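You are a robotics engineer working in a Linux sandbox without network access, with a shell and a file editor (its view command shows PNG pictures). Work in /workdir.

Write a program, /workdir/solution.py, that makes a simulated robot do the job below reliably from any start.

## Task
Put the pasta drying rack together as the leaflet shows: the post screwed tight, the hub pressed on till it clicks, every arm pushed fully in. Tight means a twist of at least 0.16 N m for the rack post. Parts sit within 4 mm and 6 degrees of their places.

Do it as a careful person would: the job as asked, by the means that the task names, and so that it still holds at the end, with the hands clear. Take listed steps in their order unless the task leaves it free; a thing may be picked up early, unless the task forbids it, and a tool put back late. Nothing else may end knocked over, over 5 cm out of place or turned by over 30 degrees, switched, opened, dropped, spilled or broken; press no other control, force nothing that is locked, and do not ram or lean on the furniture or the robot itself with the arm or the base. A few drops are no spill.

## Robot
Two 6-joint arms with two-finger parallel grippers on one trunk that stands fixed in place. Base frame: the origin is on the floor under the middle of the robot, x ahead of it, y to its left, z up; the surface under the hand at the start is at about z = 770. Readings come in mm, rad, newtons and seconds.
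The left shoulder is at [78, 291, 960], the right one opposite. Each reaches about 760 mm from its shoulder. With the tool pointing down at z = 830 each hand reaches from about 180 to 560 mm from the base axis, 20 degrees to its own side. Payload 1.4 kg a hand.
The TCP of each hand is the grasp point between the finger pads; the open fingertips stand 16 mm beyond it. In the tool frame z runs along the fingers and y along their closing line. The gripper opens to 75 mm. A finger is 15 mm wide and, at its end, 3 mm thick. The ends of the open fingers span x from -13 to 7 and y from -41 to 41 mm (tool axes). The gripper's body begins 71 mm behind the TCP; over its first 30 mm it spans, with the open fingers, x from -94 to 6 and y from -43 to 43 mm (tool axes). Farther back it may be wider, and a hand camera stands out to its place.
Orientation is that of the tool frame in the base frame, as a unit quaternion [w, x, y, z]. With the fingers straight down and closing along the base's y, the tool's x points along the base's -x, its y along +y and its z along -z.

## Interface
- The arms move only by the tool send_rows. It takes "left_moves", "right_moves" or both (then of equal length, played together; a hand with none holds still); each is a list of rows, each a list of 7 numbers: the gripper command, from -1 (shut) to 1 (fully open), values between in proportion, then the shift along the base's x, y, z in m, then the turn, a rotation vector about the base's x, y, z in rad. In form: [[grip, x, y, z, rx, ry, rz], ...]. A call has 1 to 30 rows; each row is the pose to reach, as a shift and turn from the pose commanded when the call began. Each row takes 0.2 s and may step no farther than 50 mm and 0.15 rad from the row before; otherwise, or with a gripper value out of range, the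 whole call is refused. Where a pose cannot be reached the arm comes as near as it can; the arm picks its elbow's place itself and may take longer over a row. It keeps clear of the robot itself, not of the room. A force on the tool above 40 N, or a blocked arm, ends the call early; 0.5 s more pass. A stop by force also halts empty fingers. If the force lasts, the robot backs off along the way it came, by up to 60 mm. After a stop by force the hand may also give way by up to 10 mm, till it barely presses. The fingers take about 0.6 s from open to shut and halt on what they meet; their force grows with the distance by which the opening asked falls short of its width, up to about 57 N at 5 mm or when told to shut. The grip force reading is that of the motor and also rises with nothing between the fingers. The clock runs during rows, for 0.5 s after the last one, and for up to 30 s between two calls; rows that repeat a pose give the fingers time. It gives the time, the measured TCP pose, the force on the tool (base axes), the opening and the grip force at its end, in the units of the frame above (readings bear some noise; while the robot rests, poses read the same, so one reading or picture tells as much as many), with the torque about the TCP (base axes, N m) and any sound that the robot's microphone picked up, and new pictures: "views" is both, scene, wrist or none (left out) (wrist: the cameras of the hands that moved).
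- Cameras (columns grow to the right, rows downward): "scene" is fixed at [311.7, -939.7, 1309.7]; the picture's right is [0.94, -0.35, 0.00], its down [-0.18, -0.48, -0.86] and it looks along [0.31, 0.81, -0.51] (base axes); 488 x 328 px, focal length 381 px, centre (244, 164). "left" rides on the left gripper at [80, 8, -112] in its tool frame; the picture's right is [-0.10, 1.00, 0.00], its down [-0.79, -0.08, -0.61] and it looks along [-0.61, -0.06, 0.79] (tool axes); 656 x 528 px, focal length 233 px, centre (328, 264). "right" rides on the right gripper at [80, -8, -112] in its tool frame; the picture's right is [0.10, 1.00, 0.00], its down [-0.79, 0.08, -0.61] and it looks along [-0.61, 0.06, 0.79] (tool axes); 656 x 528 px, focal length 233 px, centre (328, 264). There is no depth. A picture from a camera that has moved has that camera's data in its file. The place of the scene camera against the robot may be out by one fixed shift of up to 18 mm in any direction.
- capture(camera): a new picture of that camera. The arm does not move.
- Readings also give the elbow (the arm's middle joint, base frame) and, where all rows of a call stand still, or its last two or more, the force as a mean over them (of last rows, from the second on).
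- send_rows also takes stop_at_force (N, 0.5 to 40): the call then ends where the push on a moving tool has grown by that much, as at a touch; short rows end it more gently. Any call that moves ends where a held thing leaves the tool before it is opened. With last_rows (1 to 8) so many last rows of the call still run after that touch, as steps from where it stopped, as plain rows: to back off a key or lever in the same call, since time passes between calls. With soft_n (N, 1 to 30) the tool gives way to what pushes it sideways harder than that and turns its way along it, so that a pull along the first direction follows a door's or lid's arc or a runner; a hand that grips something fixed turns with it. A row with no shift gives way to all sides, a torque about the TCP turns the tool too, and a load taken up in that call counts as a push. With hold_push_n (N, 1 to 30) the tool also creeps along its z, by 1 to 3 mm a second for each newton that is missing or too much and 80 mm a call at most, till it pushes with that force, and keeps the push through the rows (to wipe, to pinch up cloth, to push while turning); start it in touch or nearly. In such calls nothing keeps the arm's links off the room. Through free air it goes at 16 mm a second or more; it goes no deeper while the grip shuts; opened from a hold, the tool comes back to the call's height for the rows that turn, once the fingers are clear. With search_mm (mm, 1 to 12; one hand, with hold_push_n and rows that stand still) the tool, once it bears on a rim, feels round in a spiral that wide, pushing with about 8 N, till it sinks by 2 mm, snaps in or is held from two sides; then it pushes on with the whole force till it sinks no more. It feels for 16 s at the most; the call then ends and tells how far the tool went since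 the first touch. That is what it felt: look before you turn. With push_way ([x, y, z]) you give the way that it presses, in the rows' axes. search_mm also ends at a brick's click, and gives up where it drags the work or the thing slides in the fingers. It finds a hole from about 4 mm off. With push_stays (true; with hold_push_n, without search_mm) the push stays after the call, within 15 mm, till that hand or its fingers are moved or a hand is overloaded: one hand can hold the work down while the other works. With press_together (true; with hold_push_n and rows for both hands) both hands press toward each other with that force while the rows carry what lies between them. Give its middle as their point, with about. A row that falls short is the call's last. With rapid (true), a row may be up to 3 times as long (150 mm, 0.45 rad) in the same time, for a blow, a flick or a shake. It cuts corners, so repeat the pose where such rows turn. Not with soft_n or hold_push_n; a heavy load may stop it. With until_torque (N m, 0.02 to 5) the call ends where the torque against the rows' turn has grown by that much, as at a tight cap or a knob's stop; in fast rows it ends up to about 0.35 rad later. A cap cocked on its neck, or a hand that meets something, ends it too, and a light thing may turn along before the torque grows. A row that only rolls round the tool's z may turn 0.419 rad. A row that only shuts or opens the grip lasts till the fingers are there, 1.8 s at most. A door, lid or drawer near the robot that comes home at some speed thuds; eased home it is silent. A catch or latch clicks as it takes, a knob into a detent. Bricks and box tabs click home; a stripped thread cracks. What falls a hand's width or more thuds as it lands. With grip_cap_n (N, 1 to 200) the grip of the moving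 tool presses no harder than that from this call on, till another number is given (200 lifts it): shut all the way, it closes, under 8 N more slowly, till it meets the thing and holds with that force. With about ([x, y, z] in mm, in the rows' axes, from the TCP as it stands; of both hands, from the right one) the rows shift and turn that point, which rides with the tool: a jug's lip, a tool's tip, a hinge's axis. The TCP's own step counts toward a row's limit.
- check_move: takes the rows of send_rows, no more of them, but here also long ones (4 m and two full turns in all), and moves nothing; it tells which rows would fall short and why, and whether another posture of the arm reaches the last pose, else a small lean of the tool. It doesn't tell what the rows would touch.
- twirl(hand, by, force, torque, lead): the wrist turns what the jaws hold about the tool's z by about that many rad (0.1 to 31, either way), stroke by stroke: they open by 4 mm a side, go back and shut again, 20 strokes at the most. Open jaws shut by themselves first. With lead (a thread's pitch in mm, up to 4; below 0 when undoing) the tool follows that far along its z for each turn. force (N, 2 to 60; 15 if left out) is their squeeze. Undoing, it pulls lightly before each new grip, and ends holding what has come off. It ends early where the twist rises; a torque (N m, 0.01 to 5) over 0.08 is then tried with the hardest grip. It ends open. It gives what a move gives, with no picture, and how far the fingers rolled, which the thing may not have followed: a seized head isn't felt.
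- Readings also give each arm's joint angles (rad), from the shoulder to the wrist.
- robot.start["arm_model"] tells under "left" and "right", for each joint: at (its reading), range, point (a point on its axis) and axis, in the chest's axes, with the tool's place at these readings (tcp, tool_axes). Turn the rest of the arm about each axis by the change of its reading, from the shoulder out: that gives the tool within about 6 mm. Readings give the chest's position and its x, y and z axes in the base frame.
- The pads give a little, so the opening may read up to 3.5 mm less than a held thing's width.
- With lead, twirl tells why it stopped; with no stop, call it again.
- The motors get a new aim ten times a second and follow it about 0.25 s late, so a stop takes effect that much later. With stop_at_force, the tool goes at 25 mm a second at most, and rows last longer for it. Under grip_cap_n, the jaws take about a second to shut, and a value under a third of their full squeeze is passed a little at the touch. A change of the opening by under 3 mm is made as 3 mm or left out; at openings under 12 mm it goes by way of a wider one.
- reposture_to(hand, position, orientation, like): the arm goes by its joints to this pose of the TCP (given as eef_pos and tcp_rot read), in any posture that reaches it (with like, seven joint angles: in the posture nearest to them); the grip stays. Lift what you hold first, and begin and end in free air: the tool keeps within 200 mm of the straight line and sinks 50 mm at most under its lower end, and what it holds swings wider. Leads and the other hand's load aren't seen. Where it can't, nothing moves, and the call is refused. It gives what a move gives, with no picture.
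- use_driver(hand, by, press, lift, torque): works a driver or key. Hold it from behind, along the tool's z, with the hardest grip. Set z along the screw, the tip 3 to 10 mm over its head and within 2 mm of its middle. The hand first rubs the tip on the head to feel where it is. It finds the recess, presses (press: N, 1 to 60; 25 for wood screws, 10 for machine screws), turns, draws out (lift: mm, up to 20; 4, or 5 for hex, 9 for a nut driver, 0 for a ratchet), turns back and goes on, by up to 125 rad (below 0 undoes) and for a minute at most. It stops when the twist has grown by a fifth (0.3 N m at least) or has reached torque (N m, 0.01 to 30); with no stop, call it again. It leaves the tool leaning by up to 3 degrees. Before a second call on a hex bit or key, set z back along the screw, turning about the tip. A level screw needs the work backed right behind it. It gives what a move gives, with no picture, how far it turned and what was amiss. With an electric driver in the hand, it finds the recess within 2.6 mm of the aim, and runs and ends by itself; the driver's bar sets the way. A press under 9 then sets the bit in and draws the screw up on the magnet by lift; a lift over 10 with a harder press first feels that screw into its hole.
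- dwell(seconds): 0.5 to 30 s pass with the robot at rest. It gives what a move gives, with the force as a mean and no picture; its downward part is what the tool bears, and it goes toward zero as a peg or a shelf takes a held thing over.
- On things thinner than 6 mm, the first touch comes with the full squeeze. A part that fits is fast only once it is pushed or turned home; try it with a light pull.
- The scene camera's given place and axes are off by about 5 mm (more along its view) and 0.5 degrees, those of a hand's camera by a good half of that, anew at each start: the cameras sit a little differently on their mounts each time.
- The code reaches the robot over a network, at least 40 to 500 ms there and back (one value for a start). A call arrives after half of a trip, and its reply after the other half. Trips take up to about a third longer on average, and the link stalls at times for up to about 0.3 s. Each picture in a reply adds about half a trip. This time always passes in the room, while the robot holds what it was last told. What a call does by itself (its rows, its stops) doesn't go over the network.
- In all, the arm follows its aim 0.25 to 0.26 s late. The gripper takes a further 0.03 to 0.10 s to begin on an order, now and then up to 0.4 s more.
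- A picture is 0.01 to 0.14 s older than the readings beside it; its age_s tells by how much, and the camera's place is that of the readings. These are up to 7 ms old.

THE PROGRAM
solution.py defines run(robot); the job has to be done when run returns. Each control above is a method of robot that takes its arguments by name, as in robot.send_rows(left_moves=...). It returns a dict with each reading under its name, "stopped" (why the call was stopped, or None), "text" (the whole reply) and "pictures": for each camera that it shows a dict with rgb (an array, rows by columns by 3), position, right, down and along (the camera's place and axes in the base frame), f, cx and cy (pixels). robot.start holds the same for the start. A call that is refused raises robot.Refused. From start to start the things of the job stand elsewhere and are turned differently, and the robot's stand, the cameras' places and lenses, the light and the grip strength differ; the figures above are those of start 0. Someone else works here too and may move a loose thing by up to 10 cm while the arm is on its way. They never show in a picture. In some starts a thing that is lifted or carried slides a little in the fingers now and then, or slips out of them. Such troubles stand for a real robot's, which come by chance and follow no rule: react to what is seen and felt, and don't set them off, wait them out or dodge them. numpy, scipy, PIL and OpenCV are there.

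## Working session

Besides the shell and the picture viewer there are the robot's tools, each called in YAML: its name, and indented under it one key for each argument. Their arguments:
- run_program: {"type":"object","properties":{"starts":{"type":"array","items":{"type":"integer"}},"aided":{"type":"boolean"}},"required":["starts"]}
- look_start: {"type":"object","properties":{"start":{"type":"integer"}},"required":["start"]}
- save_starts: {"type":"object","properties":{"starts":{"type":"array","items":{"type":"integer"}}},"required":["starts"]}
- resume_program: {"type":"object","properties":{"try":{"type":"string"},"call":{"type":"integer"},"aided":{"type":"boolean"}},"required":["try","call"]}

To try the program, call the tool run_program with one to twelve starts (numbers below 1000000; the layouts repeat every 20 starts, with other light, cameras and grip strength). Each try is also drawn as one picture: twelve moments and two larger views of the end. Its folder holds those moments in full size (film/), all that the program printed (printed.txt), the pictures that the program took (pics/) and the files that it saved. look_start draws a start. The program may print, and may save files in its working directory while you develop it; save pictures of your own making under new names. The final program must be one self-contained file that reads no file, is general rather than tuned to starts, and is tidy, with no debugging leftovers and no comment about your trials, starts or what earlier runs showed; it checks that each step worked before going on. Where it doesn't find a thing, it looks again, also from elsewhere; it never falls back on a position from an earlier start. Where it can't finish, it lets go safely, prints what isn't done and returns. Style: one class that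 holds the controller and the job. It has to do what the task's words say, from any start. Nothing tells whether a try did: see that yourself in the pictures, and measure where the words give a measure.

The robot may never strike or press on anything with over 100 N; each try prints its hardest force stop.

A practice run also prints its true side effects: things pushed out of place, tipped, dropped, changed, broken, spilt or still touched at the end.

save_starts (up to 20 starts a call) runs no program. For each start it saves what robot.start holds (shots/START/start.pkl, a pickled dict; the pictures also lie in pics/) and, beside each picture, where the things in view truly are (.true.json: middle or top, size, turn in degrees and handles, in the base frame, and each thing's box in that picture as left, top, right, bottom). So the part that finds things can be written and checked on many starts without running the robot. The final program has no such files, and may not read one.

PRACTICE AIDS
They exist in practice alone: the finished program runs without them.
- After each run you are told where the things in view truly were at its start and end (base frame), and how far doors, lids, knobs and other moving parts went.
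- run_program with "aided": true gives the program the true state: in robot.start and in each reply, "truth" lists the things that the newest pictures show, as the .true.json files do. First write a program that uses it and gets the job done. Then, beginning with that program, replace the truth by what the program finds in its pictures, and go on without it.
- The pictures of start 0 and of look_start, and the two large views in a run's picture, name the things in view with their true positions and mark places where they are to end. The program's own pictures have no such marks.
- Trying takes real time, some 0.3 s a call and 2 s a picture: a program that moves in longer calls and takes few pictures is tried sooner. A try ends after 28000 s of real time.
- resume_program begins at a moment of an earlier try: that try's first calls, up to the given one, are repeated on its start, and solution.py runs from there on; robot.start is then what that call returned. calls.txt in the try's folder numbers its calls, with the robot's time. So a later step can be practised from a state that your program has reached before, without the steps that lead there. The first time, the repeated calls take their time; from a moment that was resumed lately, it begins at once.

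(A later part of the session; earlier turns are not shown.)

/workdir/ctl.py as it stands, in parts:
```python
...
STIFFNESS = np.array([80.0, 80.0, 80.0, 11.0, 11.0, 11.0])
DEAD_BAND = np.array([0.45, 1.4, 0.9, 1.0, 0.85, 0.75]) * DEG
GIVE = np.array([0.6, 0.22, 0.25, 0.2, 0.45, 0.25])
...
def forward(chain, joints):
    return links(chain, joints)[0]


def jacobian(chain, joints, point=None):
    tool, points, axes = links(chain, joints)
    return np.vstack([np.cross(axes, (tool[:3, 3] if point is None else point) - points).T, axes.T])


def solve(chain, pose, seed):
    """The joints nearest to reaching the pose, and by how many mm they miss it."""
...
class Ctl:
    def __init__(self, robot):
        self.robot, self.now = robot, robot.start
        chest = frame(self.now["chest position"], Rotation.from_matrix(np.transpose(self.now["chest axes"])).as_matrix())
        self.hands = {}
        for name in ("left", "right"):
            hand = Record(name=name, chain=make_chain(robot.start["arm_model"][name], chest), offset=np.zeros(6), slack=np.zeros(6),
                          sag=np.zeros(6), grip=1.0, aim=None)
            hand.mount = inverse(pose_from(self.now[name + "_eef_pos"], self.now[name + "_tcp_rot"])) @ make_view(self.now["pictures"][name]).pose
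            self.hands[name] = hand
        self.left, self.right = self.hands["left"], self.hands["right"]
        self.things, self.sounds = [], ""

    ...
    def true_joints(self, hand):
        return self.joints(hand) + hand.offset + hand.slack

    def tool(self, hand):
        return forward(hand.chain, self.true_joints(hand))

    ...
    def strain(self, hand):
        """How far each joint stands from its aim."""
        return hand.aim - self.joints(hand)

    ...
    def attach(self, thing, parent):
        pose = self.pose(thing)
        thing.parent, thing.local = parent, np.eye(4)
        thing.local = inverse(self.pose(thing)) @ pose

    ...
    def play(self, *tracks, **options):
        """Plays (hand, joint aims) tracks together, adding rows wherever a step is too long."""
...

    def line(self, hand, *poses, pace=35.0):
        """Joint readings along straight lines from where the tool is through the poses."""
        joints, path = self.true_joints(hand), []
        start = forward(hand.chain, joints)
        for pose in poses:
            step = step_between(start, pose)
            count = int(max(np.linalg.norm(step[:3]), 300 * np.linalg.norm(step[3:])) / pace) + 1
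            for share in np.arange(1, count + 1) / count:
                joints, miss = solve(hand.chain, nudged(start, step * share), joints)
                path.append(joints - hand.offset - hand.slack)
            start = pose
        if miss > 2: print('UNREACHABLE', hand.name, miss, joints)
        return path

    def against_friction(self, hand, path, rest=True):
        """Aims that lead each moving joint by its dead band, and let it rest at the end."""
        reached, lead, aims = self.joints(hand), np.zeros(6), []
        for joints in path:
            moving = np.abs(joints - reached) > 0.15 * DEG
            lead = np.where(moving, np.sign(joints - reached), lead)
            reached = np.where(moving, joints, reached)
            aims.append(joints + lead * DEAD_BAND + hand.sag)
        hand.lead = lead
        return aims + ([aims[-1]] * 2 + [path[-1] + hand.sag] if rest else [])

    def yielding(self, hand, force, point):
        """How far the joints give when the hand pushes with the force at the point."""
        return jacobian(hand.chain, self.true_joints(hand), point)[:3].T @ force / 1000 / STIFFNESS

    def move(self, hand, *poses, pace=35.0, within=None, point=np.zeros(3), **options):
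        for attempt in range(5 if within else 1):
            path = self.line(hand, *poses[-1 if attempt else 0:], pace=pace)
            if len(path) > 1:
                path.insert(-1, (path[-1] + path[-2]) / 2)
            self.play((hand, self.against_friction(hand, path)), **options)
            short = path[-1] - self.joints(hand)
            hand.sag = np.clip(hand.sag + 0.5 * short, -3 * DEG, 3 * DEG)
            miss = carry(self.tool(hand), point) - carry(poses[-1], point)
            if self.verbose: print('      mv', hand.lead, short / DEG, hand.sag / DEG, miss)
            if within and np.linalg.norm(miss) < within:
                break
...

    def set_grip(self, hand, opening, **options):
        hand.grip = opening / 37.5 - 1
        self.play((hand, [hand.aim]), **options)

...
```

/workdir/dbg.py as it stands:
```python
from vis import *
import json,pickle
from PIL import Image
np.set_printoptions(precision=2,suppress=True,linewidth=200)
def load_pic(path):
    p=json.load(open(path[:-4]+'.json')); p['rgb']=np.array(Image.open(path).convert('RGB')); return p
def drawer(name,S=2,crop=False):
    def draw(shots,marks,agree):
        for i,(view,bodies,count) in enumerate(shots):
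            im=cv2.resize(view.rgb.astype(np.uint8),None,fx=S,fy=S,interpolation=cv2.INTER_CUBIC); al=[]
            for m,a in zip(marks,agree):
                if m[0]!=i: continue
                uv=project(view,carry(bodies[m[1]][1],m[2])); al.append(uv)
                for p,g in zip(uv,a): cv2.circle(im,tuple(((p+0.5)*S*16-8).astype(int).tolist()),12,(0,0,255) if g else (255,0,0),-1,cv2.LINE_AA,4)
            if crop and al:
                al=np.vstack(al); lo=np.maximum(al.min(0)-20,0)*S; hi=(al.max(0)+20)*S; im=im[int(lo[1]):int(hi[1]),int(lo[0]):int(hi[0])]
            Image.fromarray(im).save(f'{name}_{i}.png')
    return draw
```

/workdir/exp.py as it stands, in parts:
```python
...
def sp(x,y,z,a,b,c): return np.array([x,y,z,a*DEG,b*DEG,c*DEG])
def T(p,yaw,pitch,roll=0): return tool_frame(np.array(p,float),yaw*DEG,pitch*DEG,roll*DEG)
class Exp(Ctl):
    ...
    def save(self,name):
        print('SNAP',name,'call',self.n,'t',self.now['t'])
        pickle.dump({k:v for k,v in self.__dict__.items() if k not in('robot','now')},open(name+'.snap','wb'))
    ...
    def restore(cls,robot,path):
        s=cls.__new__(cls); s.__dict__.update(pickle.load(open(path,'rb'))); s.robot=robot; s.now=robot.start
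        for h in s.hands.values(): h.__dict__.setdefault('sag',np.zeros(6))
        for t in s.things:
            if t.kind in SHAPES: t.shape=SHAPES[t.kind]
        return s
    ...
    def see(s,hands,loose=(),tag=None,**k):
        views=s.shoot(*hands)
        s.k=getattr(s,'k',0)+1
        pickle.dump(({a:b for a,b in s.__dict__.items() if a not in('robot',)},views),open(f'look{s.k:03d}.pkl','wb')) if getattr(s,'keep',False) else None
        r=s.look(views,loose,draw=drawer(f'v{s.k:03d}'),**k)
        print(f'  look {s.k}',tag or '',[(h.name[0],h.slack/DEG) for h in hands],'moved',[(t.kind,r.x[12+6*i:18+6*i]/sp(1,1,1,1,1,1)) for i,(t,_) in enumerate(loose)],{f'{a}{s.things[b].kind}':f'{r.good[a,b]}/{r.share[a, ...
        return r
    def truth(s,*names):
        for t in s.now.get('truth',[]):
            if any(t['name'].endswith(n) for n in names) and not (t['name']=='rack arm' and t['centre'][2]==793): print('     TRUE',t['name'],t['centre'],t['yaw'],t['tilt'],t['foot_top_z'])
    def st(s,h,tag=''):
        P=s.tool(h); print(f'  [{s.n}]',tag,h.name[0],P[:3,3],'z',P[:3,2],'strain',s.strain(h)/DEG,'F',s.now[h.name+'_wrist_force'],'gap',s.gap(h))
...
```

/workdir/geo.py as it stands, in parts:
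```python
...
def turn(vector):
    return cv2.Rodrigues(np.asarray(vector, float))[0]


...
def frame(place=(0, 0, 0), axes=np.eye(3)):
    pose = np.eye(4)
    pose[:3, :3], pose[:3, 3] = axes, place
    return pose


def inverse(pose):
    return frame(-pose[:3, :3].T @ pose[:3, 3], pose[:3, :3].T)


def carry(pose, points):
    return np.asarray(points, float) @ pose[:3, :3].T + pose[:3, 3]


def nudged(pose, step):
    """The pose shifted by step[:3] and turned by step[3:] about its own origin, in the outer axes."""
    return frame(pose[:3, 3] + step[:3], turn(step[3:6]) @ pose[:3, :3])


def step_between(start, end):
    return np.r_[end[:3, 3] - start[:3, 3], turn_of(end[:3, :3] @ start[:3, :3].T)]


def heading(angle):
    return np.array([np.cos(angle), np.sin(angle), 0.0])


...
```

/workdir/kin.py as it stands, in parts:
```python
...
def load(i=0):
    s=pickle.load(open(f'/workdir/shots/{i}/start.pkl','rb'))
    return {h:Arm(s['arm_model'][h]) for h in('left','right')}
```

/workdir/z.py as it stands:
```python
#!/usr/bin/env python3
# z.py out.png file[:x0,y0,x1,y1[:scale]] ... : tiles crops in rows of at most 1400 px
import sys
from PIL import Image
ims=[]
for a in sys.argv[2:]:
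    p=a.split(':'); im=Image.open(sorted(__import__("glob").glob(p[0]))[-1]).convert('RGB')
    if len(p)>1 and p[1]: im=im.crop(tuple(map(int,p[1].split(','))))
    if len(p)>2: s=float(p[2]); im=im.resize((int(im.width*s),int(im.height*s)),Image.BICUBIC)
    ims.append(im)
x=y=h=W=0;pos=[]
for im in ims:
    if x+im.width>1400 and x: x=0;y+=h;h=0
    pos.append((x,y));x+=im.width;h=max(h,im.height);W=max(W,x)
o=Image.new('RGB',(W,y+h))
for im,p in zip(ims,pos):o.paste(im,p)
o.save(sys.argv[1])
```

```bash
cd /workdir; cut -c1-330 runs/016_start0/printed.txt | head -32
```

```text
  look 1  [('r', array([ 0.3 ,  0.96, -0.92,  0.28,  0.33, -0.19]))] moved [('hub', array([-0.26,  1.11,  0.  , -0.  ,  0.  , -0.64]))] {'0foot': '73/0.8', '0post': '72/0.9', '0hub': '30/0.1'}
  look 2  [('r', array([ 0.22,  0.64, -0.11, -0.32,  0.37, -0.1 ]))] moved [('hub', array([-0.09,  0.17,  0.  , -0.  ,  0.  , -0.18]))] {'0foot': '79/0.9', '0hub': '27/0.1'}
  [137]  r [510.11  32.85 825.54] z [ 0.56  0.56 -0.62] strain [ 0.14  1.36 -1.02 -1.44  0.11 -0.08] F [-5.6, -4.1, 1.0] gap 74.9
  look 3  [('r', array([ 0.21,  0.57, -0.05, -0.34,  0.34, -0.08]))] moved [('hub', array([-1.44,  0.81,  0.3 ,  0.11,  0.44,  0.79]))] {'0foot': '77/1.0', '0hub': '84/0.4'}
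  [139]  r [510.66  34.2  826.61] z [ 0.56  0.56 -0.61] strain [ 0.1   1.27 -0.93 -1.11  0.29 -0.07] F [-6.0, -4.3, 1.4] gap 26.4
UNREACHABLE left 135.04178396155683 [ 0.51  1.1   0.36  0.67  1.14 -0.26]
  look 4  [('r', array([ 0.29, -0.09,  0.04,  0.47,  0.75, -0.14])), ('l', array([ 0.15,  0.15,  0.17, -0.31,  0.42,  0.64]))] moved [('hub', array([-0.13, -0.03,  0.75,  0.6 ,  0.55,  0.18])), ('foot', array([ 0.88, -0.67,  0.  ,  0.  ,  0.  ,  0.  ]))] {'0foot': '108/1.0', '0post': '118/1.0', '0hub': '114/0.5', '1foot': '15/0.
     TRUE rack post [656.0, -122.0, 907.0] -95.0 0 [799.0, 1014.0]
     TRUE rack hub [523.0, -88.0, 1045.0] -125.0 8 [1012.0, 1078.0]
UNREACHABLE right 92.20840564119509 [0.3  0.92 0.36 0.93 1.63 0.04]
  look 5  [('r', array([ 0.39, -0.12,  0.24,  0.56,  0.13, -0.05])), ('l', array([ 0.33,  0.14, -0.02, -0.11,  0.23,  0.42]))] moved [('hub', array([-0.  , -0.14,  0.01,  0.03,  0.1 ,  0.01])), ('foot', array([ 0.45,  0.04,  0.  ,  0.  ,  0.  , -0.  ]))] {'0foot': '14/0.5', '0post': '38/0.5', '0hub': '50/0.2', '1foot': '15/0.2',
   hub [-26.19  -3.82   1.53] [0.07 0.01 1.  ] [ 657.33 -122.63 1012.8 ]
     TRUE rack post [666.0, -121.0, 911.0] -95.0 4 [803.0, 1020.0]
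     TRUE rack hub [631.0, -127.0, 1040.0] -125.0 12 [1001.0, 1079.0]
  [144]  r [ 633.28 -126.54 1060.63] z [ 0.73  0.19 -0.65] strain [ 0.06 -0.66  3.42 -5.86  0.86  0.34] F [-1.2, -0.9, 4.3] gap 26.4
      servo [26.19  3.82  0.47] [ 0.06 -0.66  3.42 -5.86  0.86  0.34]
      servo [23.97  4.48  0.51] [ 0.13 -0.2   3.35 -6.38  0.77  0.21]
      servo [15.72  3.1  -1.08] [ 0.04  0.66  1.96 -4.64  0.23  0.22]
      servo [  6.75   2.07 -11.9 ] [ 0.04  0.84  3.61 -4.22 -0.2   0.24]
      servo [-2.37  2.4   0.11] [ 0.18  2.35 -0.08 -1.33 -0.68  0.23]
      servo [-3.46  3.62 -1.17] [ 0.43  1.94  0.03  0.08 -1.36  0.27]
      servo [-2.16  6.01 -0.15] [ 0.71  1.64  0.4   0.7  -2.09  0.37]
      servo [1.31 6.31 0.19] [ 1.07  1.08  1.83 -0.68 -2.53  0.46]
  look 6  [('r', array([ 0.29, -0.08,  0.15,  0.32, -0.13,  0.01])), ('l', array([ 0.09, -0.11,  0.02,  0.17,  0.02,  0.13]))] moved [('hub', array([-0.01, -0.02, -0.07,  0.01, -0.01,  0.04])), ('foot', array([ 0.12, -0.14,  0.  ,  0.  , -0.  , -0.  ]))] {'0post': '2/0.0', '0hub': '79/0.4', '1foot': '17/0.2', '1post': '15/0.1', 
   hub [ 0.86 -5.63  2.22] [-0.02  0.01  1.  ] [ 657.45 -122.77 1012.8 ]
     TRUE rack post [686.0, -134.0, 915.0] -83.0 8 [806.0, 1023.0]
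     TRUE rack hub [656.0, -133.0, 1040.0] -129.0 8 [1005.0, 1075.0]
  [153]  r [ 656.49 -128.49 1061.29] z [ 0.79  0.16 -0.59] strain [ 1.31  2.61 -0.91 -0.05 -2.88  0.5 ] F [1.3, -2.2, 7.0] gap 26.4
SNAP above call 153 t 330.7
      servo [-0.86  5.63 -1.22] [ 1.31  2.61 -0.91 -0.05 -2.88  0.5 ]
      servo [-1.22  4.92 -1.12] [ 1.73  2.27  0.62 -1.25 -3.24  0.48]
      servo [ 0.88 -1.22 -1.72] [ 1.62  3.05 -0.52 -0.73 -3.48  0.58]
```

```bash
cd /workdir && r=runs/016_start0; ./z.py tmp/p.png $r/v001_0.png::0.53 $r/v002_0.png::0.53 $r/v003_0.png::0.53 $r/v004_0.png::0.53
```

```text
(no output)
```

View /workdir/tmp/p.png

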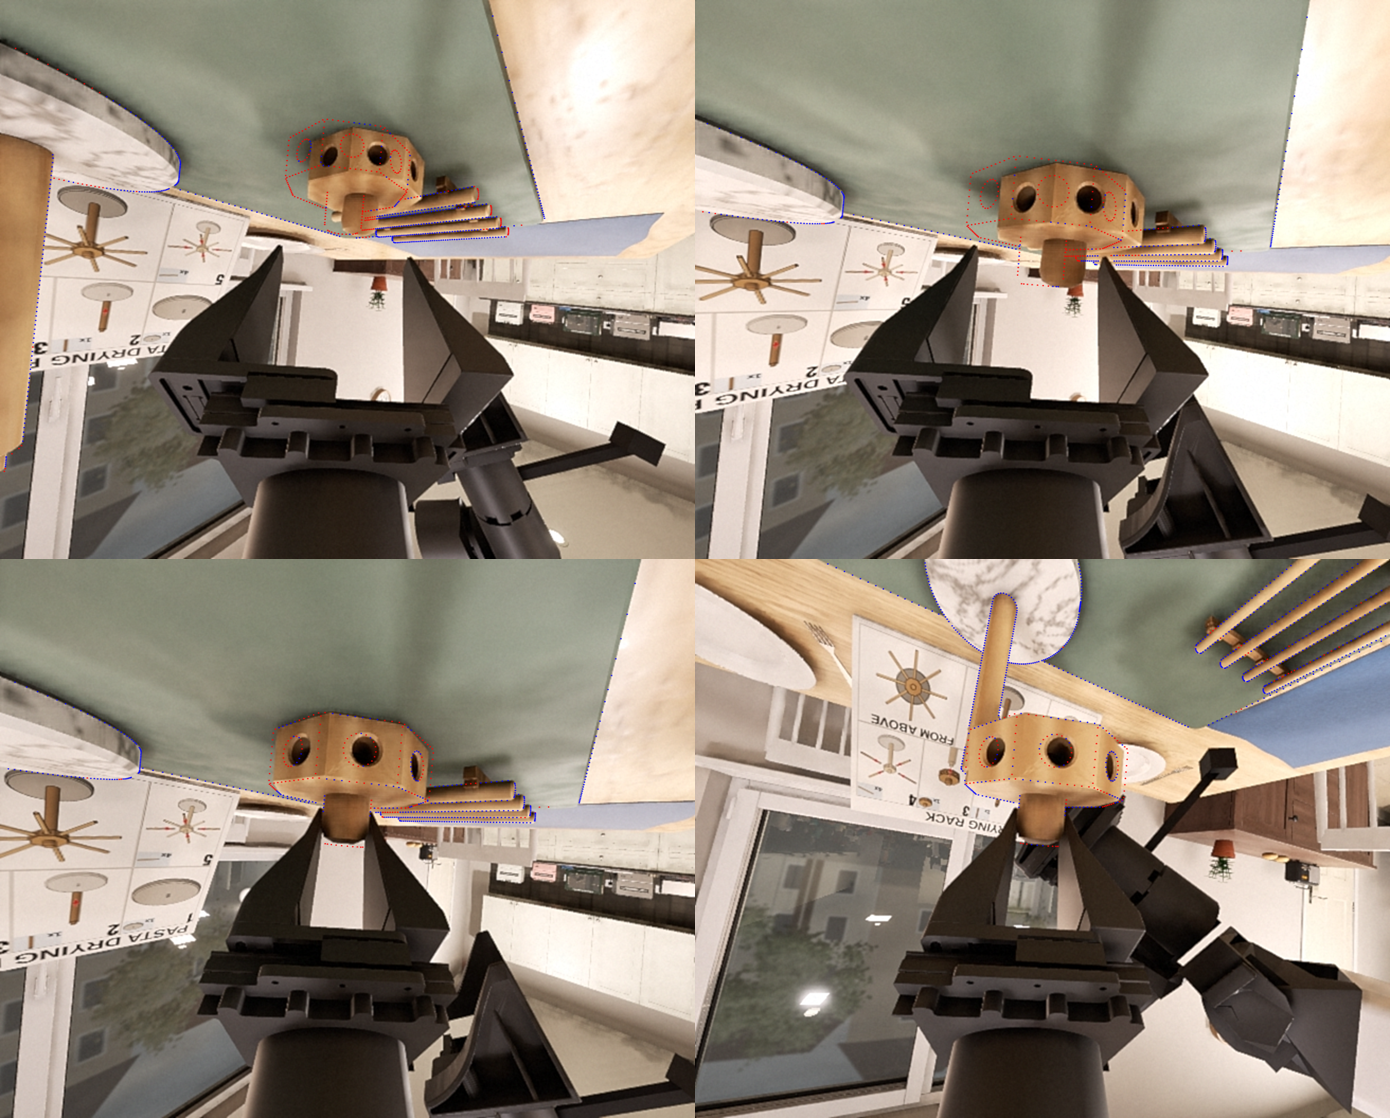

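```bash
cd /workdir && ls runs/016_start0/pics | head -8; grep -o '"name": "rack hub"[^}]*' runs/016_start0/pics/*.json | head -3; cat > tmp/reach.py <<'EOF'
import sys; sys.path[:0]=['/workdir','/workdir/tmp']
from exp import *
d=pickle.load(open('/workdir/runs/015_start0/s7.snap','rb')); R,L=d['right'],d['left']
print('low',R.chain.low,'high',R.chain.high,'offsets',R.offset/DEG,L.offset/DEG)
for z in (824,900,1013,1041,1060,1085):
    row=[]
    for dist in range(380,760,40):
        ok=[p for p in range(-10,91,5) if solve(R.chain,T([60+dist,-300,z],0,p),np.array([0,.5,1.2,.5,1.57,0]))[1]<1]
        row.append(f'{dist}:{min(ok) if ok else "-"}..{max(ok) if ok else "-"}')
    print(z,*row)
print([ (t.kind,t.local[:3,3]) for t in d['things']][:3])
EOF
python3 tmp/reach.py
```

```text
170_right.json
170_right.png
173_right.json
173_right.png
176_right.json
176_right.png
180_right.json
180_right.png
low [-2.55 -1.51  0.36 -1.51  0.06 -2.03] high [2.99 2.03 3.02 1.51 3.08 2.03] offsets [-0.75 -1.22  2.05 -1.63 -1.73 -0.19] [-0.38 -2.01  3.66 -3.04 -1.39  2.09]
824 380:20..90 420:15..90 460:10..90 500:10..85 540:5..75 580:0..65 620:-5..55 660:-10..45 700:-10..35 740:-10..20
900 380:10..90 420:5..90 460:5..85 500:0..80 540:-5..70 580:-5..60 620:-10..50 660:-10..40 700:-10..30 740:-10..20
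1013 380:-10..80 420:-10..75 460:-10..70 500:-10..65 540:-10..55 580:-10..50 620:-10..40 660:-10..30 700:-10..20 740:-10..10
1041 380:-10..75 420:-10..75 460:-10..65 500:-10..60 540:-10..50 580:-10..45 620:-10..35 660:-10..30 700:-10..20 740:-10..5
1060 380:-10..75 420:-10..70 460:-10..65 500:-10..55 540:-10..50 580:-10..40 620:-10..35 660:-10..25 700:-10..15 740:-10..5
1085 380:-10..70 420:-10..65 460:-10..60 500:-10..55 540:-10..45 580:-10..40 620:-10..30 660:-10..25 700:-10..15 740:-10..0
[('foot', array([ 641.28, -137.12,  779.3 ])), ('post', array([ 0. ,  0. , 22.1])), ('hub', array([510. ,  32. , 779.3]))]
```

```bash
cd /workdir && python3 - <<'EOF'
s=open('ctl.py').read()
a=s.index("    def line(self"); b=s.index("    def set_grip(self")
s=s[:a]+'''    def line(self, hand, *poses, pace=35.0):
        """Joint readings along straight lines from where the tool is through the poses."""
        joints, path = self.true_joints(hand), []
        start = forward(hand.chain, joints)
        for pose in poses:
            step = step_between(start, pose)
            count = int(max(np.linalg.norm(step[:3]), 270 * np.linalg.norm(step[3:])) / pace) + 1
            for share in np.arange(1, count + 1) / count:
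                joints, miss = solve(hand.chain, nudged(start, step * share), joints)
                path.append(joints - hand.offset - hand.slack)
            start = pose
            if miss > 3:
                raise RuntimeError(f'UNREACHABLE {hand.name} {miss} {joints} {pose[:3, 3]}')
        return path

    def give(self, hand, joints, force=np.zeros(3), torque=np.zeros(3), point=np.zeros(3)):
        """How far the joints give when the hand exerts a force (N) at a point of the tool, and a torque (N m)."""
        joints = joints + hand.offset
        slopes = jacobian(hand.chain, joints, carry(forward(hand.chain, joints), point))
        return slopes.T @ np.r_[force / 1000, torque] / STIFFNESS

    def neutral(self, hand, joints):
        """The aim at which the joints would rest there without friction."""
        return joints + self.give(hand, joints, Z * hand.load, point=hand.load_at)

    def against_friction(self, hand, path, **wrench):
        """Aims that lead each moving joint by its dead band, and let it rest at the end."""
        reached, lead, aims = self.joints(hand), np.zeros(6), []
        for joints in path:
            moving = np.abs(joints - reached) > 0.15 * DEG
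            lead = np.where(moving, np.sign(joints - reached), lead)
            reached = np.where(moving, joints, reached)
            aims.append(self.neutral(hand, joints) + lead * DEAD_BAND + self.give(hand, joints, **wrench))
        return aims + [aims[-1]] * 2 + [self.neutral(hand, path[-1])]

    def move(self, hand, *poses, pace=35.0, **wrench):
        path = self.line(hand, *poses, pace=pace)
        if len(path) > 1:
            path.insert(-1, (path[-1] + path[-2]) / 2)
        self.play((hand, self.against_friction(hand, path, **wrench)))
        if self.verbose: print('      mv', (path[-1] - self.joints(hand)) / DEG, step_between(self.tool(hand), poses[-1])[:3])

    def servo(self, hand, point, goal, within=0.5, weight=np.eye(3), tries=6):
        """Brings a point that rides with the tool to the goal by leaning on all joints at once, each within its friction."""
        eager, last = 1.0, None
        for _ in range(tries + 1):
            place = carry(self.tool(hand), point)
            miss = weight @ (goal - place)
            if self.verbose: print('      servo', goal - place, self.strain(hand) / DEG, eager)
            if np.linalg.norm(miss) < within or _ == tries:
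                return np.linalg.norm(miss) < within
            if last is not None:
                left = miss @ last / (last @ last)
                eager = min(3.0, eager * 1.7) if left > 0.6 else 1.0
            last = miss
            slopes = weight @ jacobian(hand.chain, self.true_joints(hand), place)[:3] * GIVE * DEAD_BAND
            lean = eager * slopes.T @ np.linalg.solve(slopes @ slopes.T + 0.02 * np.eye(len(miss)), miss)
            rest = self.neutral(hand, self.joints(hand))
            self.play((hand, [rest + np.clip(hand.aim - rest + DEAD_BAND * lean / max(1.0, np.abs(lean).max()), -2.6 * DEG, 2.6 * DEG)]))

'''+s[b:]
s=s.replace("sag=np.zeros(6),","load=0.0, load_at=np.zeros(3),")
open('ctl.py','w').write(s)
s=open('exp.py').read()
s=s.replace("h.__dict__.setdefault('sag',np.zeros(6))","h.__dict__.setdefault('load',0.0); h.__dict__.setdefault('load_at',np.zeros(3))")
s+='''    def true_of(s,name):
        return [t for t in s.now.get('truth',[]) if t['name'].endswith(name)]
'''
open('exp.py','w').write(s)
EOF
cat > solution.py <<'EOF'
import sys; sys.path.insert(0,'/workdir')
from exp import *
import time
def run(robot):
    s=Exp.restore(robot,'/workdir/runs/015_start0/s7.snap'); R,L=s.right,s.left; s.keep=True; s.k=0; s.verbose=True
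    s.post.local=frame(Z*19.5); s.foot.local=frame([656,-122,779.3]); R.slack[:]=0
    def arc(a,b,c0,c1,z=900,**w):
        n=int(abs(b-a)/7.4)+1
        s.move(R,*[T([*(c0+(c1-c0)*k/n),z],a+(b-a)*k/n,0) for k in range(1,n+1)],pace=60,**w)
    def look(): 
        s.see([R],[(s.foot,sp(6,6,0,0,0,0))],widths=(20,14,8,5,3,2),play=.4*DEG); print('   foot',s.foot.local[:3,3]); s.truth('foot')
    y=-47; W=np.array([535,-125.])
    for k in range(2):
        c=s.foot.local[:2,3].copy(); arc(y,75,s.tool(R)[:2,3],c); look(); c=s.foot.local[:2,3].copy()
        s.set_grip(R,0); y=-25; c1=c+(W-c)/(2-k)
        arc(75,y,c,c1,torque=-Z*1.1,force=np.r_[(c1-c)/25,0]); s.st(R); s.foot.local[:2,3]=s.tool(R)[:2,3]; s.set_grip(R,60); look()
    s.set_grip(R,75)
    P=s.tool(R); s.move(R,nudged(P,np.r_[-P[:3,2]*70+Z*30,0,0,0]),T([430,-60,930],20,20),T([480,5,870],45,30))
    s.see([R]); t=s.true_of('hub')[0]; print(t); s.hub.local=frame([*t['centre'][:2],779.3],turn(Z*(t['yaw']+90)*DEG))
    s.see([R],[(s.hub,sp(2,2,0,0,0,2))],widths=(10,8,5,3,2),play=1*DEG)
    s.save('athub')
    g=carry(s.pose(s.hub),[0,0,44])
    s.move(R,T(g+[0,0,3],45,30)); s.see([R],[(s.hub,sp(1,1,0,0,0,1))]);g=carry(s.pose(s.hub),[0,0,44])
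    s.servo(R,np.zeros(3),g,within=1.2); s.st(R)
    s.set_grip(R,0); s.attach(s.hub,R); R.load=1.0; s.see([R],[(s.hub,sp(2,2,1,3,3,3))]); s.st(R); s.truth('hub')
    s.save('held')
EOF
```

```text
(no output)
```

resume_program:
  try: "015_start0"
  call: 130
  aided: true

```text
start 0: the program ran to its end; ended at 343 s after 26 calls; force stops 0; side effects: pasta hub is still touched; picture: runs/017_start0/film.png
truly, at the start (base frame, mm): rack arm middle [520.0, 109.0, 793.0], turned -90.0 degrees; rack arm middle [520.0, -391.0, 793.0], turned -90.0 degrees; rack arm middle [520.0, 154.0, 793.0], turned -90.0 degrees; rack arm middle [520.0, -436.0, 793.0], turned -90.0 degrees; rack arm middle [520.0, 199.0, 793.0], turned -90.0 degrees; rack arm middle [520.0, -481.0, 793.0], turned -90.0 degrees; rack arm middle [520.0, 244.0, 793.0], turned -90.0 degrees; rack arm middle [520.0, -526.0, 793.0], turned -90.0 degrees; rack post middle [553.0, -327.0, 801.0], turned -90.0 degrees; rack hub middle [510.0, 32.0, 806.0], turned -90.0 degrees
truly, at the end (base frame, mm): rack arm middle [520.0, 110.0, 793.0], turned -90.0 degrees; rack arm middle [520.0, -390.0, 793.0], turned -90.0 degrees; rack arm middle [520.0, 155.0, 793.0], turned -90.0 degrees; rack arm middle [520.0, -435.0, 793.0], turned -90.0 degrees; rack arm middle [520.0, 200.0, 793.0], turned -90.0 degrees; rack arm middle [520.0, -480.0, 793.0], turned -90.0 degrees; rack arm middle [520.0, 245.0, 793.0], turned -90.0 degrees; rack arm middle [520.0, -525.0, 793.0], turned -90.0 degrees; rack post middle [541.0, -135.0, 907.0], turned 76.0 degrees; rack hub middle [510.0, 33.0, 807.0], turned -90.0 degrees; pasta rack foot middle [541.0, -135.0, 796.0], turned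 54.0 degrees; green work board middle [570.0, -140.0, 783.0], turned -90.0 degrees; tea towel middle [514.0, 450.0, 771.0], its own corners [[719.0, 292.0, 771.0], [721.0, 593.0, 771.0], [318.0, 602.0, 771.0], [316.0, 300.0, 771.0]], 100% lying open; pasta rack leaflet middle [892.0, -106.0, 903.0], turned -90.0 degrees
truly, parts that move: pepper mill top turns from 0 (shut) to 360 (open) degrees: -0 at the start, -0 to -0 on the way, -0 at the end
ay([ 0.02,  2.15,  0.  ,  0.  , -0.  ,  0.  ]))] {'0foot': '67/1.0', '0post': '114/1.0', '0hub': '147/0.8'}
   foot [ 592.27 -128.19  779.3 ]
     TRUE pasta rack foot [593.0, -128.0, 796.0] 147.0 0 [779.0, 813.0]
      mv [ 0.97 -0.34  0.17  0.85 -1.42  0.78] [-1.62 11.67 -0.34]
  [140]  r [ 536.62 -136.67  900.34] z [ 0.89 -0.46  0.01] strain [ 0.97 -0.34  0.17  0.85 -1.42  0.78] F [2.7, -1.7, 0.2] gap 26.9
  look 4  [('r', array([ 0.06,  0.19,  0.12,  0.06, -0.01, -0.06]))] moved [('foot', array([ 0.87, -0.01, -0.  ,  0.  ,  0.  ,  0.  ]))] {'0foot': '49/0.7', '0post': '107/0.9'}
   foot [ 537.49 -136.68  779.3 ]
     TRUE pasta rack foot [541.0, -135.0, 796.0] 54.0 0 [779.0, 813.0]
      mv [ 0.04 -0.16 -0.49  0.41 -0.12  0.11] [1.09 1.62 3.29]
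  look 5  [('r', array([ 0.38,  0.57, -0.36,  0.09,  0.42, -0.03]))] moved [] {'0foot': '67/1.0', '0hub': '150/0.6'}
{'name': 'rack hub', 'centre': [510.0, 32.0, 806.0], 'size': [80.0, 80.0, 55.0], 'yaw': -90.0, 'tilt': 0, 'foot_top_z': [779.0, 834.0]}
  look 6  [('r', array([ 0.34,  0.58, -0.41,  0.15,  0.36, -0.06]))] moved [('hub', array([-0.66, -1.3 , -0.  ,  0.  , -0.  , -0.4 ]))] {'0foot': '63/0.9', '0hub': '209/0.9'}
SNAP athub call 146 t 328.8
      mv [ 0.03 -0.2  -0.12 -0.15  0.02 -0.1 ] [1.23 0.99 3.05]
  look 7  [('r', array([ 0.08,  0.73, -0.39,  0.09,  0.21, -0.23]))] moved [('hub', array([ 0.18, -0.38, -0.  ,  0.  , -0.  ,  0.05]))] {'0foot': '54/0.8', '0hub': '152/0.6'}
      servo [0.35 2.53 1.23] [ 0.03 -0.19 -0.12 -0.15  0.02 -0.1 ] 1.0
      servo [0.43 2.17 1.13] [ 0.22  0.16 -0.99 -0.56 -0.05  0.01] 1.0
      servo [-2.72 -0.72 -3.7 ] [ 0.38  0.53 -1.3  -0.69 -0.1  -0.11] 1.7
      servo [-2.11 -1.35 -3.55] [ 0.37  0.91 -0.38 -0.36 -0.24 -0.06] 1.0
      servo [-1.58 -1.58 -3.13] [ 0.33  1.28  0.49  0.03 -0.25 -0.06] 1.7
      servo [2.81 1.26 4.16] [ 0.26  1.41  0.6   0.45 -0.24 -0.03] 2.8899999999999997
      servo [2.46 1.35 4.03] [ 0.26  0.98 -0.31  0.14 -0.13 -0.05] 1.0
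  [154]  r [507.06  28.98 819.27] z [ 0.6   0.61 -0.51] strain [ 0.26  0.98 -0.31  0.14 -0.13 -0.05] F [-2.1, -0.6, 2.3] gap 74.9
  look 8  [('r', array([ 0.06,  0.72, -0.45,  0.13,  0.27, -0.26]))] moved [('hub', array([ 0.2 ,  1.22,  0.33, -0.99,  0.44,  0.62]))] {'0foot': '54/0.9', '0hub': '148/0.7'}
  [156]  r [507.68  29.01 819.82] z [ 0.61  0.61 -0.51] strain [ 0.26  0.98 -0.28  0.19 -0.11 -0.07] F [-0.2, -1.5, 3.5] gap 26.4
     TRUE rack hub [510.0, 33.0, 807.0] -90.0 0 [779.0, 834.0]
SNAP held call 156 t 342.3
```

```bash
cd /workdir; cut -c1-330 runs/017_start0/printed.txt | head -30
```

```text
      mv [-0.12  0.18  0.   -0.19 -0.21  1.11] [-1.09 -0.86 -1.43]
  look 1  [('r', array([ 0.14,  0.29,  0.18, -0.21, -0.19,  0.07]))] moved [('foot', array([ 0.7 ,  0.45,  0.  ,  0.  ,  0.  , -0.  ]))] {'0foot': '57/0.8', '0post': '110/1.0', '0hub': '140/0.7'}
   foot [ 656.7  -121.55  779.3 ]
     TRUE pasta rack foot [656.0, -122.0, 796.0] -117.0 0 [779.0, 813.0]
      mv [ 0.39 -0.21 -0.23  0.47 -1.09 -0.07] [0.86 6.88 1.91]
  [134]  r [ 594.99 -130.16  898.09] z [ 0.9  -0.45  0.  ] strain [ 0.39 -0.21 -0.23  0.47 -1.09 -0.07] F [0.5, -1.2, -1.3] gap 26.4
  look 2  [('r', array([-0.04,  0.25,  0.06, -0.04, -0.  , -0.06]))] moved [('foot', array([-2.74, -0.18,  0.  ,  0.  ,  0.  , -0.  ]))] {'0foot': '43/0.7', '0post': '108/1.0'}
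   foot [ 592.25 -130.34  779.3 ]
     TRUE pasta rack foot [593.0, -128.0, 796.0] 147.0 0 [779.0, 813.0]
      mv [ 0.05  0.34 -0.18 -0.67 -0.3   0.65] [-0.61  0.82 -0.69]
  look 3  [('r', array([ 0.  ,  0.23,  0.11,  0.09,  0.06, -0.18]))] moved [('foot', array([ 0.02,  2.15,  0.  ,  0.  , -0.  ,  0.  ]))] {'0foot': '67/1.0', '0post': '114/1.0', '0hub': '147/0.8'}
   foot [ 592.27 -128.19  779.3 ]
     TRUE pasta rack foot [593.0, -128.0, 796.0] 147.0 0 [779.0, 813.0]
      mv [ 0.97 -0.34  0.17  0.85 -1.42  0.78] [-1.62 11.67 -0.34]
  [140]  r [ 536.62 -136.67  900.34] z [ 0.89 -0.46  0.01] strain [ 0.97 -0.34  0.17  0.85 -1.42  0.78] F [2.7, -1.7, 0.2] gap 26.9
  look 4  [('r', array([ 0.06,  0.19,  0.12,  0.06, -0.01, -0.06]))] moved [('foot', array([ 0.87, -0.01, -0.  ,  0.  ,  0.  ,  0.  ]))] {'0foot': '49/0.7', '0post': '107/0.9'}
   foot [ 537.49 -136.68  779.3 ]
     TRUE pasta rack foot [541.0, -135.0, 796.0] 54.0 0 [779.0, 813.0]
      mv [ 0.04 -0.16 -0.49  0.41 -0.12  0.11] [1.09 1.62 3.29]
  look 5  [('r', array([ 0.38,  0.57, -0.36,  0.09,  0.42, -0.03]))] moved [] {'0foot': '67/1.0', '0hub': '150/0.6'}
{'name': 'rack hub', 'centre': [510.0, 32.0, 806.0], 'size': [80.0, 80.0, 55.0], 'yaw': -90.0, 'tilt': 0, 'foot_top_z': [779.0, 834.0]}
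  look 6  [('r', array([ 0.34,  0.58, -0.41,  0.15,  0.36, -0.06]))] moved [('hub', array([-0.66, -1.3 , -0.  ,  0.  , -0.  , -0.4 ]))] {'0foot': '63/0.9', '0hub': '209/0.9'}
SNAP athub call 146 t 328.8
      mv [ 0.03 -0.2  -0.12 -0.15  0.02 -0.1 ] [1.23 0.99 3.05]
  look 7  [('r', array([ 0.08,  0.73, -0.39,  0.09,  0.21, -0.23]))] moved [('hub', array([ 0.18, -0.38, -0.  ,  0.  , -0.  ,  0.05]))] {'0foot': '54/0.8', '0hub': '152/0.6'}
      servo [0.35 2.53 1.23] [ 0.03 -0.19 -0.12 -0.15  0.02 -0.1 ] 1.0
      servo [0.43 2.17 1.13] [ 0.22  0.16 -0.99 -0.56 -0.05  0.01] 1.0
      servo [-2.72 -0.72 -3.7 ] [ 0.38  0.53 -1.3  -0.69 -0.1  -0.11] 1.7
      servo [-2.11 -1.35 -3.55] [ 0.37  0.91 -0.38 -0.36 -0.24 -0.06] 1.0
      servo [-1.58 -1.58 -3.13] [ 0.33  1.28  0.49  0.03 -0.25 -0.06] 1.7
```

```bash
cd /workdir
python3 - <<'EOF'
s=open('ctl.py').read()
s=s.replace('''    def servo(self''','''    def land(self, hand, goal, way, fix, beyond=0.0, rows=4, run_up=15.0):
        """Runs up to the goal pose and beyond it along the way, with every joint sliding, so that friction acts alike each time."""
        back, there, past = (solve(hand.chain, nudged(goal, np.r_[way * d, 0, 0, 0]), self.true_joints(hand))[0] - hand.offset - hand.slack
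                             for d in (-run_up, 0, beyond))
        side = np.where(np.abs(there - back) > 0.3 * DEG, np.sign(there - back), 1.0)
        back = there - side * np.maximum(np.abs(there - back), [0.8 * DEG] * 3 + [1.6 * DEG] * 3)
        start = self.joints(hand)
        aims = [self.neutral(hand, start + (back - start) * share) + np.sign(back - start) * DEAD_BAND + fix for share in (0.5, 1, 1, 1)]
        path = [back + (there - back) * k / rows for k in range(rows + 1)] + [(there + past) / 2, past, past]
        self.play((hand, aims + [self.neutral(hand, joints) + side * DEAD_BAND + fix for joints in path]))
        return past - self.joints(hand)

    def servo(self''')
open('ctl.py','w').write(s)
EOF
cat > solution.py <<'EOF'
import sys; sys.path.insert(0,'/workdir')
from exp import *
import time
def run(robot):
    s=Exp.restore(robot,'/workdir/runs/017_start0/held.snap'); R,L=s.right,s.left; s.keep=True; s.k=0; s.verbose=False
    s.foot.local=frame([541,-135,779.3]); P=s.tool(R)
    s.move(R,nudged(P,np.r_[0,0,70,0,0,0]),T([490,10,1060],30,30),T([520,-90,1110],20,30))
    for name,goal,way,pt in (('down',T([500,-200,1090],15,30),-Z,np.zeros(3)),('fwd',T([430,-190,1040],17,45),heading(17*DEG),np.array([-70,0,70.]))):
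        s.move(R,nudged(goal,np.r_[-way*15,0,0,0])); fix=np.zeros(6); print(name)
        for k in range(9):
            G=nudged(goal,np.r_[np.array([.5,.5,.5])*max(0,k-4),0,0,0])
            short=s.land(R,G,way,fix); print(k,short/DEG,carry(s.tool(R),pt)-carry(G,pt))
            if k in (1,2): fix+=short
EOF
```

```text
(no output)
```

resume_program:
  try: "017_start0"
  call: 156

```text
start 0: the program ran to its end; ended at 409 s after 21 calls; force stops 0; side effects: pasta hub is still touched; picture: runs/018_start0/film.png
truly, at the start (base frame, mm): rack arm middle [520.0, 109.0, 793.0], turned -90.0 degrees; rack arm middle [520.0, -391.0, 793.0], turned -90.0 degrees; rack arm middle [520.0, 154.0, 793.0], turned -90.0 degrees; rack arm middle [520.0, -436.0, 793.0], turned -90.0 degrees; rack arm middle [520.0, 199.0, 793.0], turned -90.0 degrees; rack arm middle [520.0, -481.0, 793.0], turned -90.0 degrees; rack arm middle [520.0, 244.0, 793.0], turned -90.0 degrees; rack arm middle [520.0, -526.0, 793.0], turned -90.0 degrees; rack post middle [553.0, -327.0, 801.0], turned -90.0 degrees; rack hub middle [510.0, 32.0, 806.0], turned -90.0 degrees
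truly, at the end (base frame, mm): rack arm middle [520.0, 110.0, 793.0], turned -90.0 degrees; rack arm middle [520.0, -390.0, 793.0], turned -90.0 degrees; rack arm middle [520.0, 155.0, 793.0], turned -90.0 degrees; rack arm middle [520.0, -435.0, 793.0], turned -90.0 degrees; rack arm middle [520.0, 200.0, 793.0], turned -90.0 degrees; rack arm middle [520.0, -480.0, 793.0], turned -90.0 degrees; rack arm middle [520.0, 245.0, 793.0], turned -90.0 degrees; rack arm middle [520.0, -525.0, 793.0], turned -90.0 degrees; rack post middle [541.0, -135.0, 907.0], turned 76.0 degrees; rack hub middle [428.0, -187.0, 1034.0], turned -117.0 degrees; pasta rack foot middle [541.0, -135.0, 796.0], turned 54.0 degrees; tea towel middle [514.0, 450.0, 771.0], its own corners [[719.0, 292.0, 771.0], [721.0, 593.0, 771.0], [318.0, 602.0, 771.0], [316.0, 300.0, 771.0]], 100% lying open; green work board middle [570.0, -140.0, 783.0], turned -90.0 degrees
truly, parts that move: pepper mill top turns from 0 (shut) to 360 (open) degrees: -0 at the start, -0 to -0 on the way, -0 at the end
down
0 [-0.05  0.09 -0.11  0.03 -0.13 -0.06] [-0.4  -0.02 -0.06]
1 [-0.05  0.17 -0.33  0.13 -0.04  0.03] [-0.82  0.1  -0.82]
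2 [ 0.1  -0.02  0.16 -0.16  0.04 -0.08] [ 0.11 -0.58  0.53]
3 [-0.05 -0.22  0.21 -0.03  0.06  0.14] [ 0.79  0.66 -0.13]
4 [-0.04 -0.1   0.07 -0.04 -0.07  0.05] [ 0.26  0.11 -0.4 ]
5 [ 0.07 -0.25  0.74 -0.87  0.23  0.08] [-0.13  0.    0.96]
6 [-0.02 -0.39  0.66 -0.57  0.23  0.1 ] [0.63 0.89 0.22]
7 [-0.13 -0.19  0.38 -0.21  0.06 -0.02] [0.44 1.38 0.77]
8 [-0.27 -0.11  0.17 -0.11 -0.2   0.  ] [-0.    1.57  0.09]
fwd
0 [-0.11 -0.63 -0.36 -0.23 -0.02 -0.05] [-1.36  0.45 -9.13]
1 [-0.07 -0.63 -0.57  0.08 -0.22 -0.04] [-0.62 -0.49 -9.56]
2 [ 0.14 -0.16  0.33 -0.39  0.25 -0.13] [-0.03 -0.28 -0.08]
3 [-0.27  0.12  0.06  0.12 -0.17 -0.04] [-0.04  1.65  1.96]
4 [-0.06  0.15 -0.26  0.26 -0.02 -0.04] [-0.22  0.37  0.1 ]
5 [-0.06  0.02 -0.1   0.19  0.12  0.21] [-0.02  1.15  0.04]
6 [-0.17  0.2  -0.23  0.15 -0.06  0.03] [-0.82  1.06  0.3 ]
7 [ 0.04  0.2  -0.05 -0.09  0.22  0.02] [-0.91  0.34  0.8 ]
8 [0.1  0.01 0.01 0.06 0.15 0.15] [ 0.27 -0.03  0.42]
```

```bash
cd /workdir
cat > solution.py <<'EOF'
import sys; sys.path.insert(0,'/workdir')
from exp import *
import time
def run(robot):
    s=Exp.restore(robot,'/workdir/runs/017_start0/held.snap'); R,L=s.right,s.left; s.keep=True; s.k=0; s.verbose=False
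    s.foot.local=frame([541,-135,779.3]); P=s.tool(R); R.load=1.5
    top=lambda:carry(s.pose(s.post),[0,0,TENON_TOP])
    def aim(h):
        return frame(top()+Z*h,turn(Z*23*DEG))@inverse(frame(s.hub.local[:3,3],s.hub.local[:3,:3]@turn(Z*np.pi/4)))
    s.move(R,nudged(P,np.r_[0,0,70,0,0,0]),T([480,0,1060],30,30),aim(45))
    s.move(L,T([450,100,1000],-40,40),T([490,-15,1020],-65,25))
    def look(w=1):
        s.see([R,L],[(s.hub,w*sp(.5,.5,.5,1,1,1)),(s.foot,sp(1,1,0,0,0,0))],widths=(12,8,5,3,2) if w>1 else (6,3,2)); P=s.pose(s.hub); print('   hub',P[:3,3]-top(),P[:3,2],top()); s.truth('hub','post'); s.st(R)
    look(3); fix=np.zeros(6)
    short=s.land(R,aim(14),-Z,fix); fix+=short; print(short/DEG); look()
    short=s.land(R,aim(4),-Z,fix); fix+=0.5*short; print(short/DEG); look()
    s.save('above')
    for k in range(3):
        short=s.land(R,aim(2),-Z,fix,beyond=9); print(short/DEG); look()
        if s.pose(s.hub)[2,3]<top()[2]-3: break
    s.save('in')
    q=s.line(R,aim(-14))[-1]
    for f in (0,4,8,12,16,20,24):
        s.play((R,[s.neutral(R,q)+fix+s.give(R,q,-Z*f,point=s.hub.local[:3,3])]*3)); P=s.pose(s.hub); print(f,P[:3,3]-top(),P[:3,2]); s.st(R)
        if 'click' in s.now['text']: break
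    look()
    s.play((R,[s.neutral(R,s.joints(R))]*3)); look()
    s.save('pressed')
EOF
```

```text
(no output)
```

resume_program:
  try: "017_start0"
  call: 156
  aided: true

```text
start 0: the program crashed; ended at 386 s after 16 calls; force stops 0; side effects: pasta hub is still touched; picture: runs/019_start0/film.png
truly, at the start (base frame, mm): rack arm middle [520.0, 109.0, 793.0], turned -90.0 degrees; rack arm middle [520.0, -391.0, 793.0], turned -90.0 degrees; rack arm middle [520.0, 154.0, 793.0], turned -90.0 degrees; rack arm middle [520.0, -436.0, 793.0], turned -90.0 degrees; rack arm middle [520.0, 199.0, 793.0], turned -90.0 degrees; rack arm middle [520.0, -481.0, 793.0], turned -90.0 degrees; rack arm middle [520.0, 244.0, 793.0], turned -90.0 degrees; rack arm middle [520.0, -526.0, 793.0], turned -90.0 degrees; rack post middle [553.0, -327.0, 801.0], turned -90.0 degrees; rack hub middle [510.0, 32.0, 806.0], turned -90.0 degrees
truly, at the end (base frame, mm): rack arm middle [520.0, 110.0, 793.0], turned -90.0 degrees; rack arm middle [520.0, -390.0, 793.0], turned -90.0 degrees; rack arm middle [520.0, 155.0, 793.0], turned -90.0 degrees; rack arm middle [520.0, -435.0, 793.0], turned -90.0 degrees; rack arm middle [520.0, 200.0, 793.0], turned -90.0 degrees; rack arm middle [520.0, -480.0, 793.0], turned -90.0 degrees; rack arm middle [520.0, 245.0, 793.0], turned -90.0 degrees; rack arm middle [520.0, -525.0, 793.0], turned -90.0 degrees; rack post middle [541.0, -135.0, 907.0], turned 76.0 degrees; rack hub middle [541.0, -134.0, 1028.0], turned -112.0 degrees; pasta rack foot middle [541.0, -135.0, 796.0], turned 54.0 degrees; green work board middle [570.0, -140.0, 783.0], turned -90.0 degrees; pasta rack leaflet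 middle [892.0, -106.0, 903.0], turned -90.0 degrees
-0.44,  0.69, -0.05, -0.39]))] moved [('hub', array([ 0.16,  0.05, -0.13, -0.18,  0.47, -0.13])), ('foot', array([-0.01, -0.03, -0.  ,  0.  ,  0.  , -0.  ]))] {'0post': '57/1.0', '0hub': '103/0.6', '1foot': '75/1.0', '1post': '159/1.0', '1hub': '145/0.7'}
   hub [ 0.38  0.14 -7.03] [0.01 0.01 1.  ] [ 540.33 -134.07 1012.8 ]
     TRUE rack post [541.0, -135.0, 907.0] 76.0 0 [799.0, 1014.0]
     TRUE rack hub [542.0, -134.0, 1033.0] -112.0 1 [1004.0, 1062.0]
  [167]  r [ 538.17 -135.11 1045.54] z [ 0.8   0.34 -0.5 ] strain [ 0.35  0.61  0.93 -2.56  0.57  0.83] F [0.6, -0.5, 1.6] gap 26.4
SNAP in call 167 t 376.1
0 [  0.57  -0.18 -11.44] [0.01 0.01 1.  ]
  [168]  r [ 538.17 -135.55 1041.11] z [ 0.8   0.34 -0.5 ] strain [ 0.04 -0.82  0.84 -2.54  0.08  0.32] F [4.2, 0.1, 3.8] gap 26.4
4 [  0.32  -0.44 -12.88] [0.01 0.01 1.  ]
  [169]  r [ 537.95 -135.74 1039.67] z [ 0.8   0.34 -0.5 ] strain [0.02 0.58 1.82 1.64 0.11 0.35] F [2.9, -0.3, 6.1] gap 26.4
8 [ -0.06  -1.02 -14.26] [0.01 0.01 1.  ]
  [170]  r [ 537.72 -136.26 1038.3 ] z [ 0.8   0.34 -0.5 ] strain [0.06 1.91 3.03 5.5  0.24 0.34] F [1.4, 0.0, 8.3] gap 26.4
12 [ -1.19  -0.63 -16.22] [0.01 0.01 1.  ]
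  [171]  r [ 536.55 -135.89 1036.34] z [ 0.8   0.34 -0.5 ] strain [-0.02  3.52  3.54 10.08  0.35  0.32] F [-1.0, -0.1, 12.6] gap 26.4
  [172] t=385.6 send_rows stopped in row 3 (right hand): the arm was blocked; the commanded pose is now the measured one ['stops so far: 1', 'stopped in row 3 (right hand): the arm was blocked; the commanded pose is now the measured one']
Traceback (most recent call last):
  File "solution.py", line 24, in run
    s.play((R,[s.neutral(R,q)+fix+s.give(R,q,-Z*f,point=s.hub.local[:3,3])]*3)); P=s.pose(s.hub); print(f,P[:3,3]-top(),P[:3,2]); s.st(R)
    ~~~~~~^^^^^^^^^^^^^^^^^^^^^^^^^^^^^^^^^^^^^^^^^^^^^^^^^^^^^^^^^^^^^^^^^^^^^
  File "/workdir/ctl.py", line 132, in play
    self.call("send_rows", **moves, **options)
    ~~~~~~~~~^^^^^^^^^^^^^^^^^^^^^^^^^^^^^^^^^
  File "/workdir/exp.py", line 18, in call
    if control=='send_rows' and ('out of reach' in o['text'] or o['stopped']) and self.strict: raise RuntimeError('desync')
                                                                                               ^^^^^^^^^^^^^^^^^^^^^^^^^^^^
RuntimeError: desync
```

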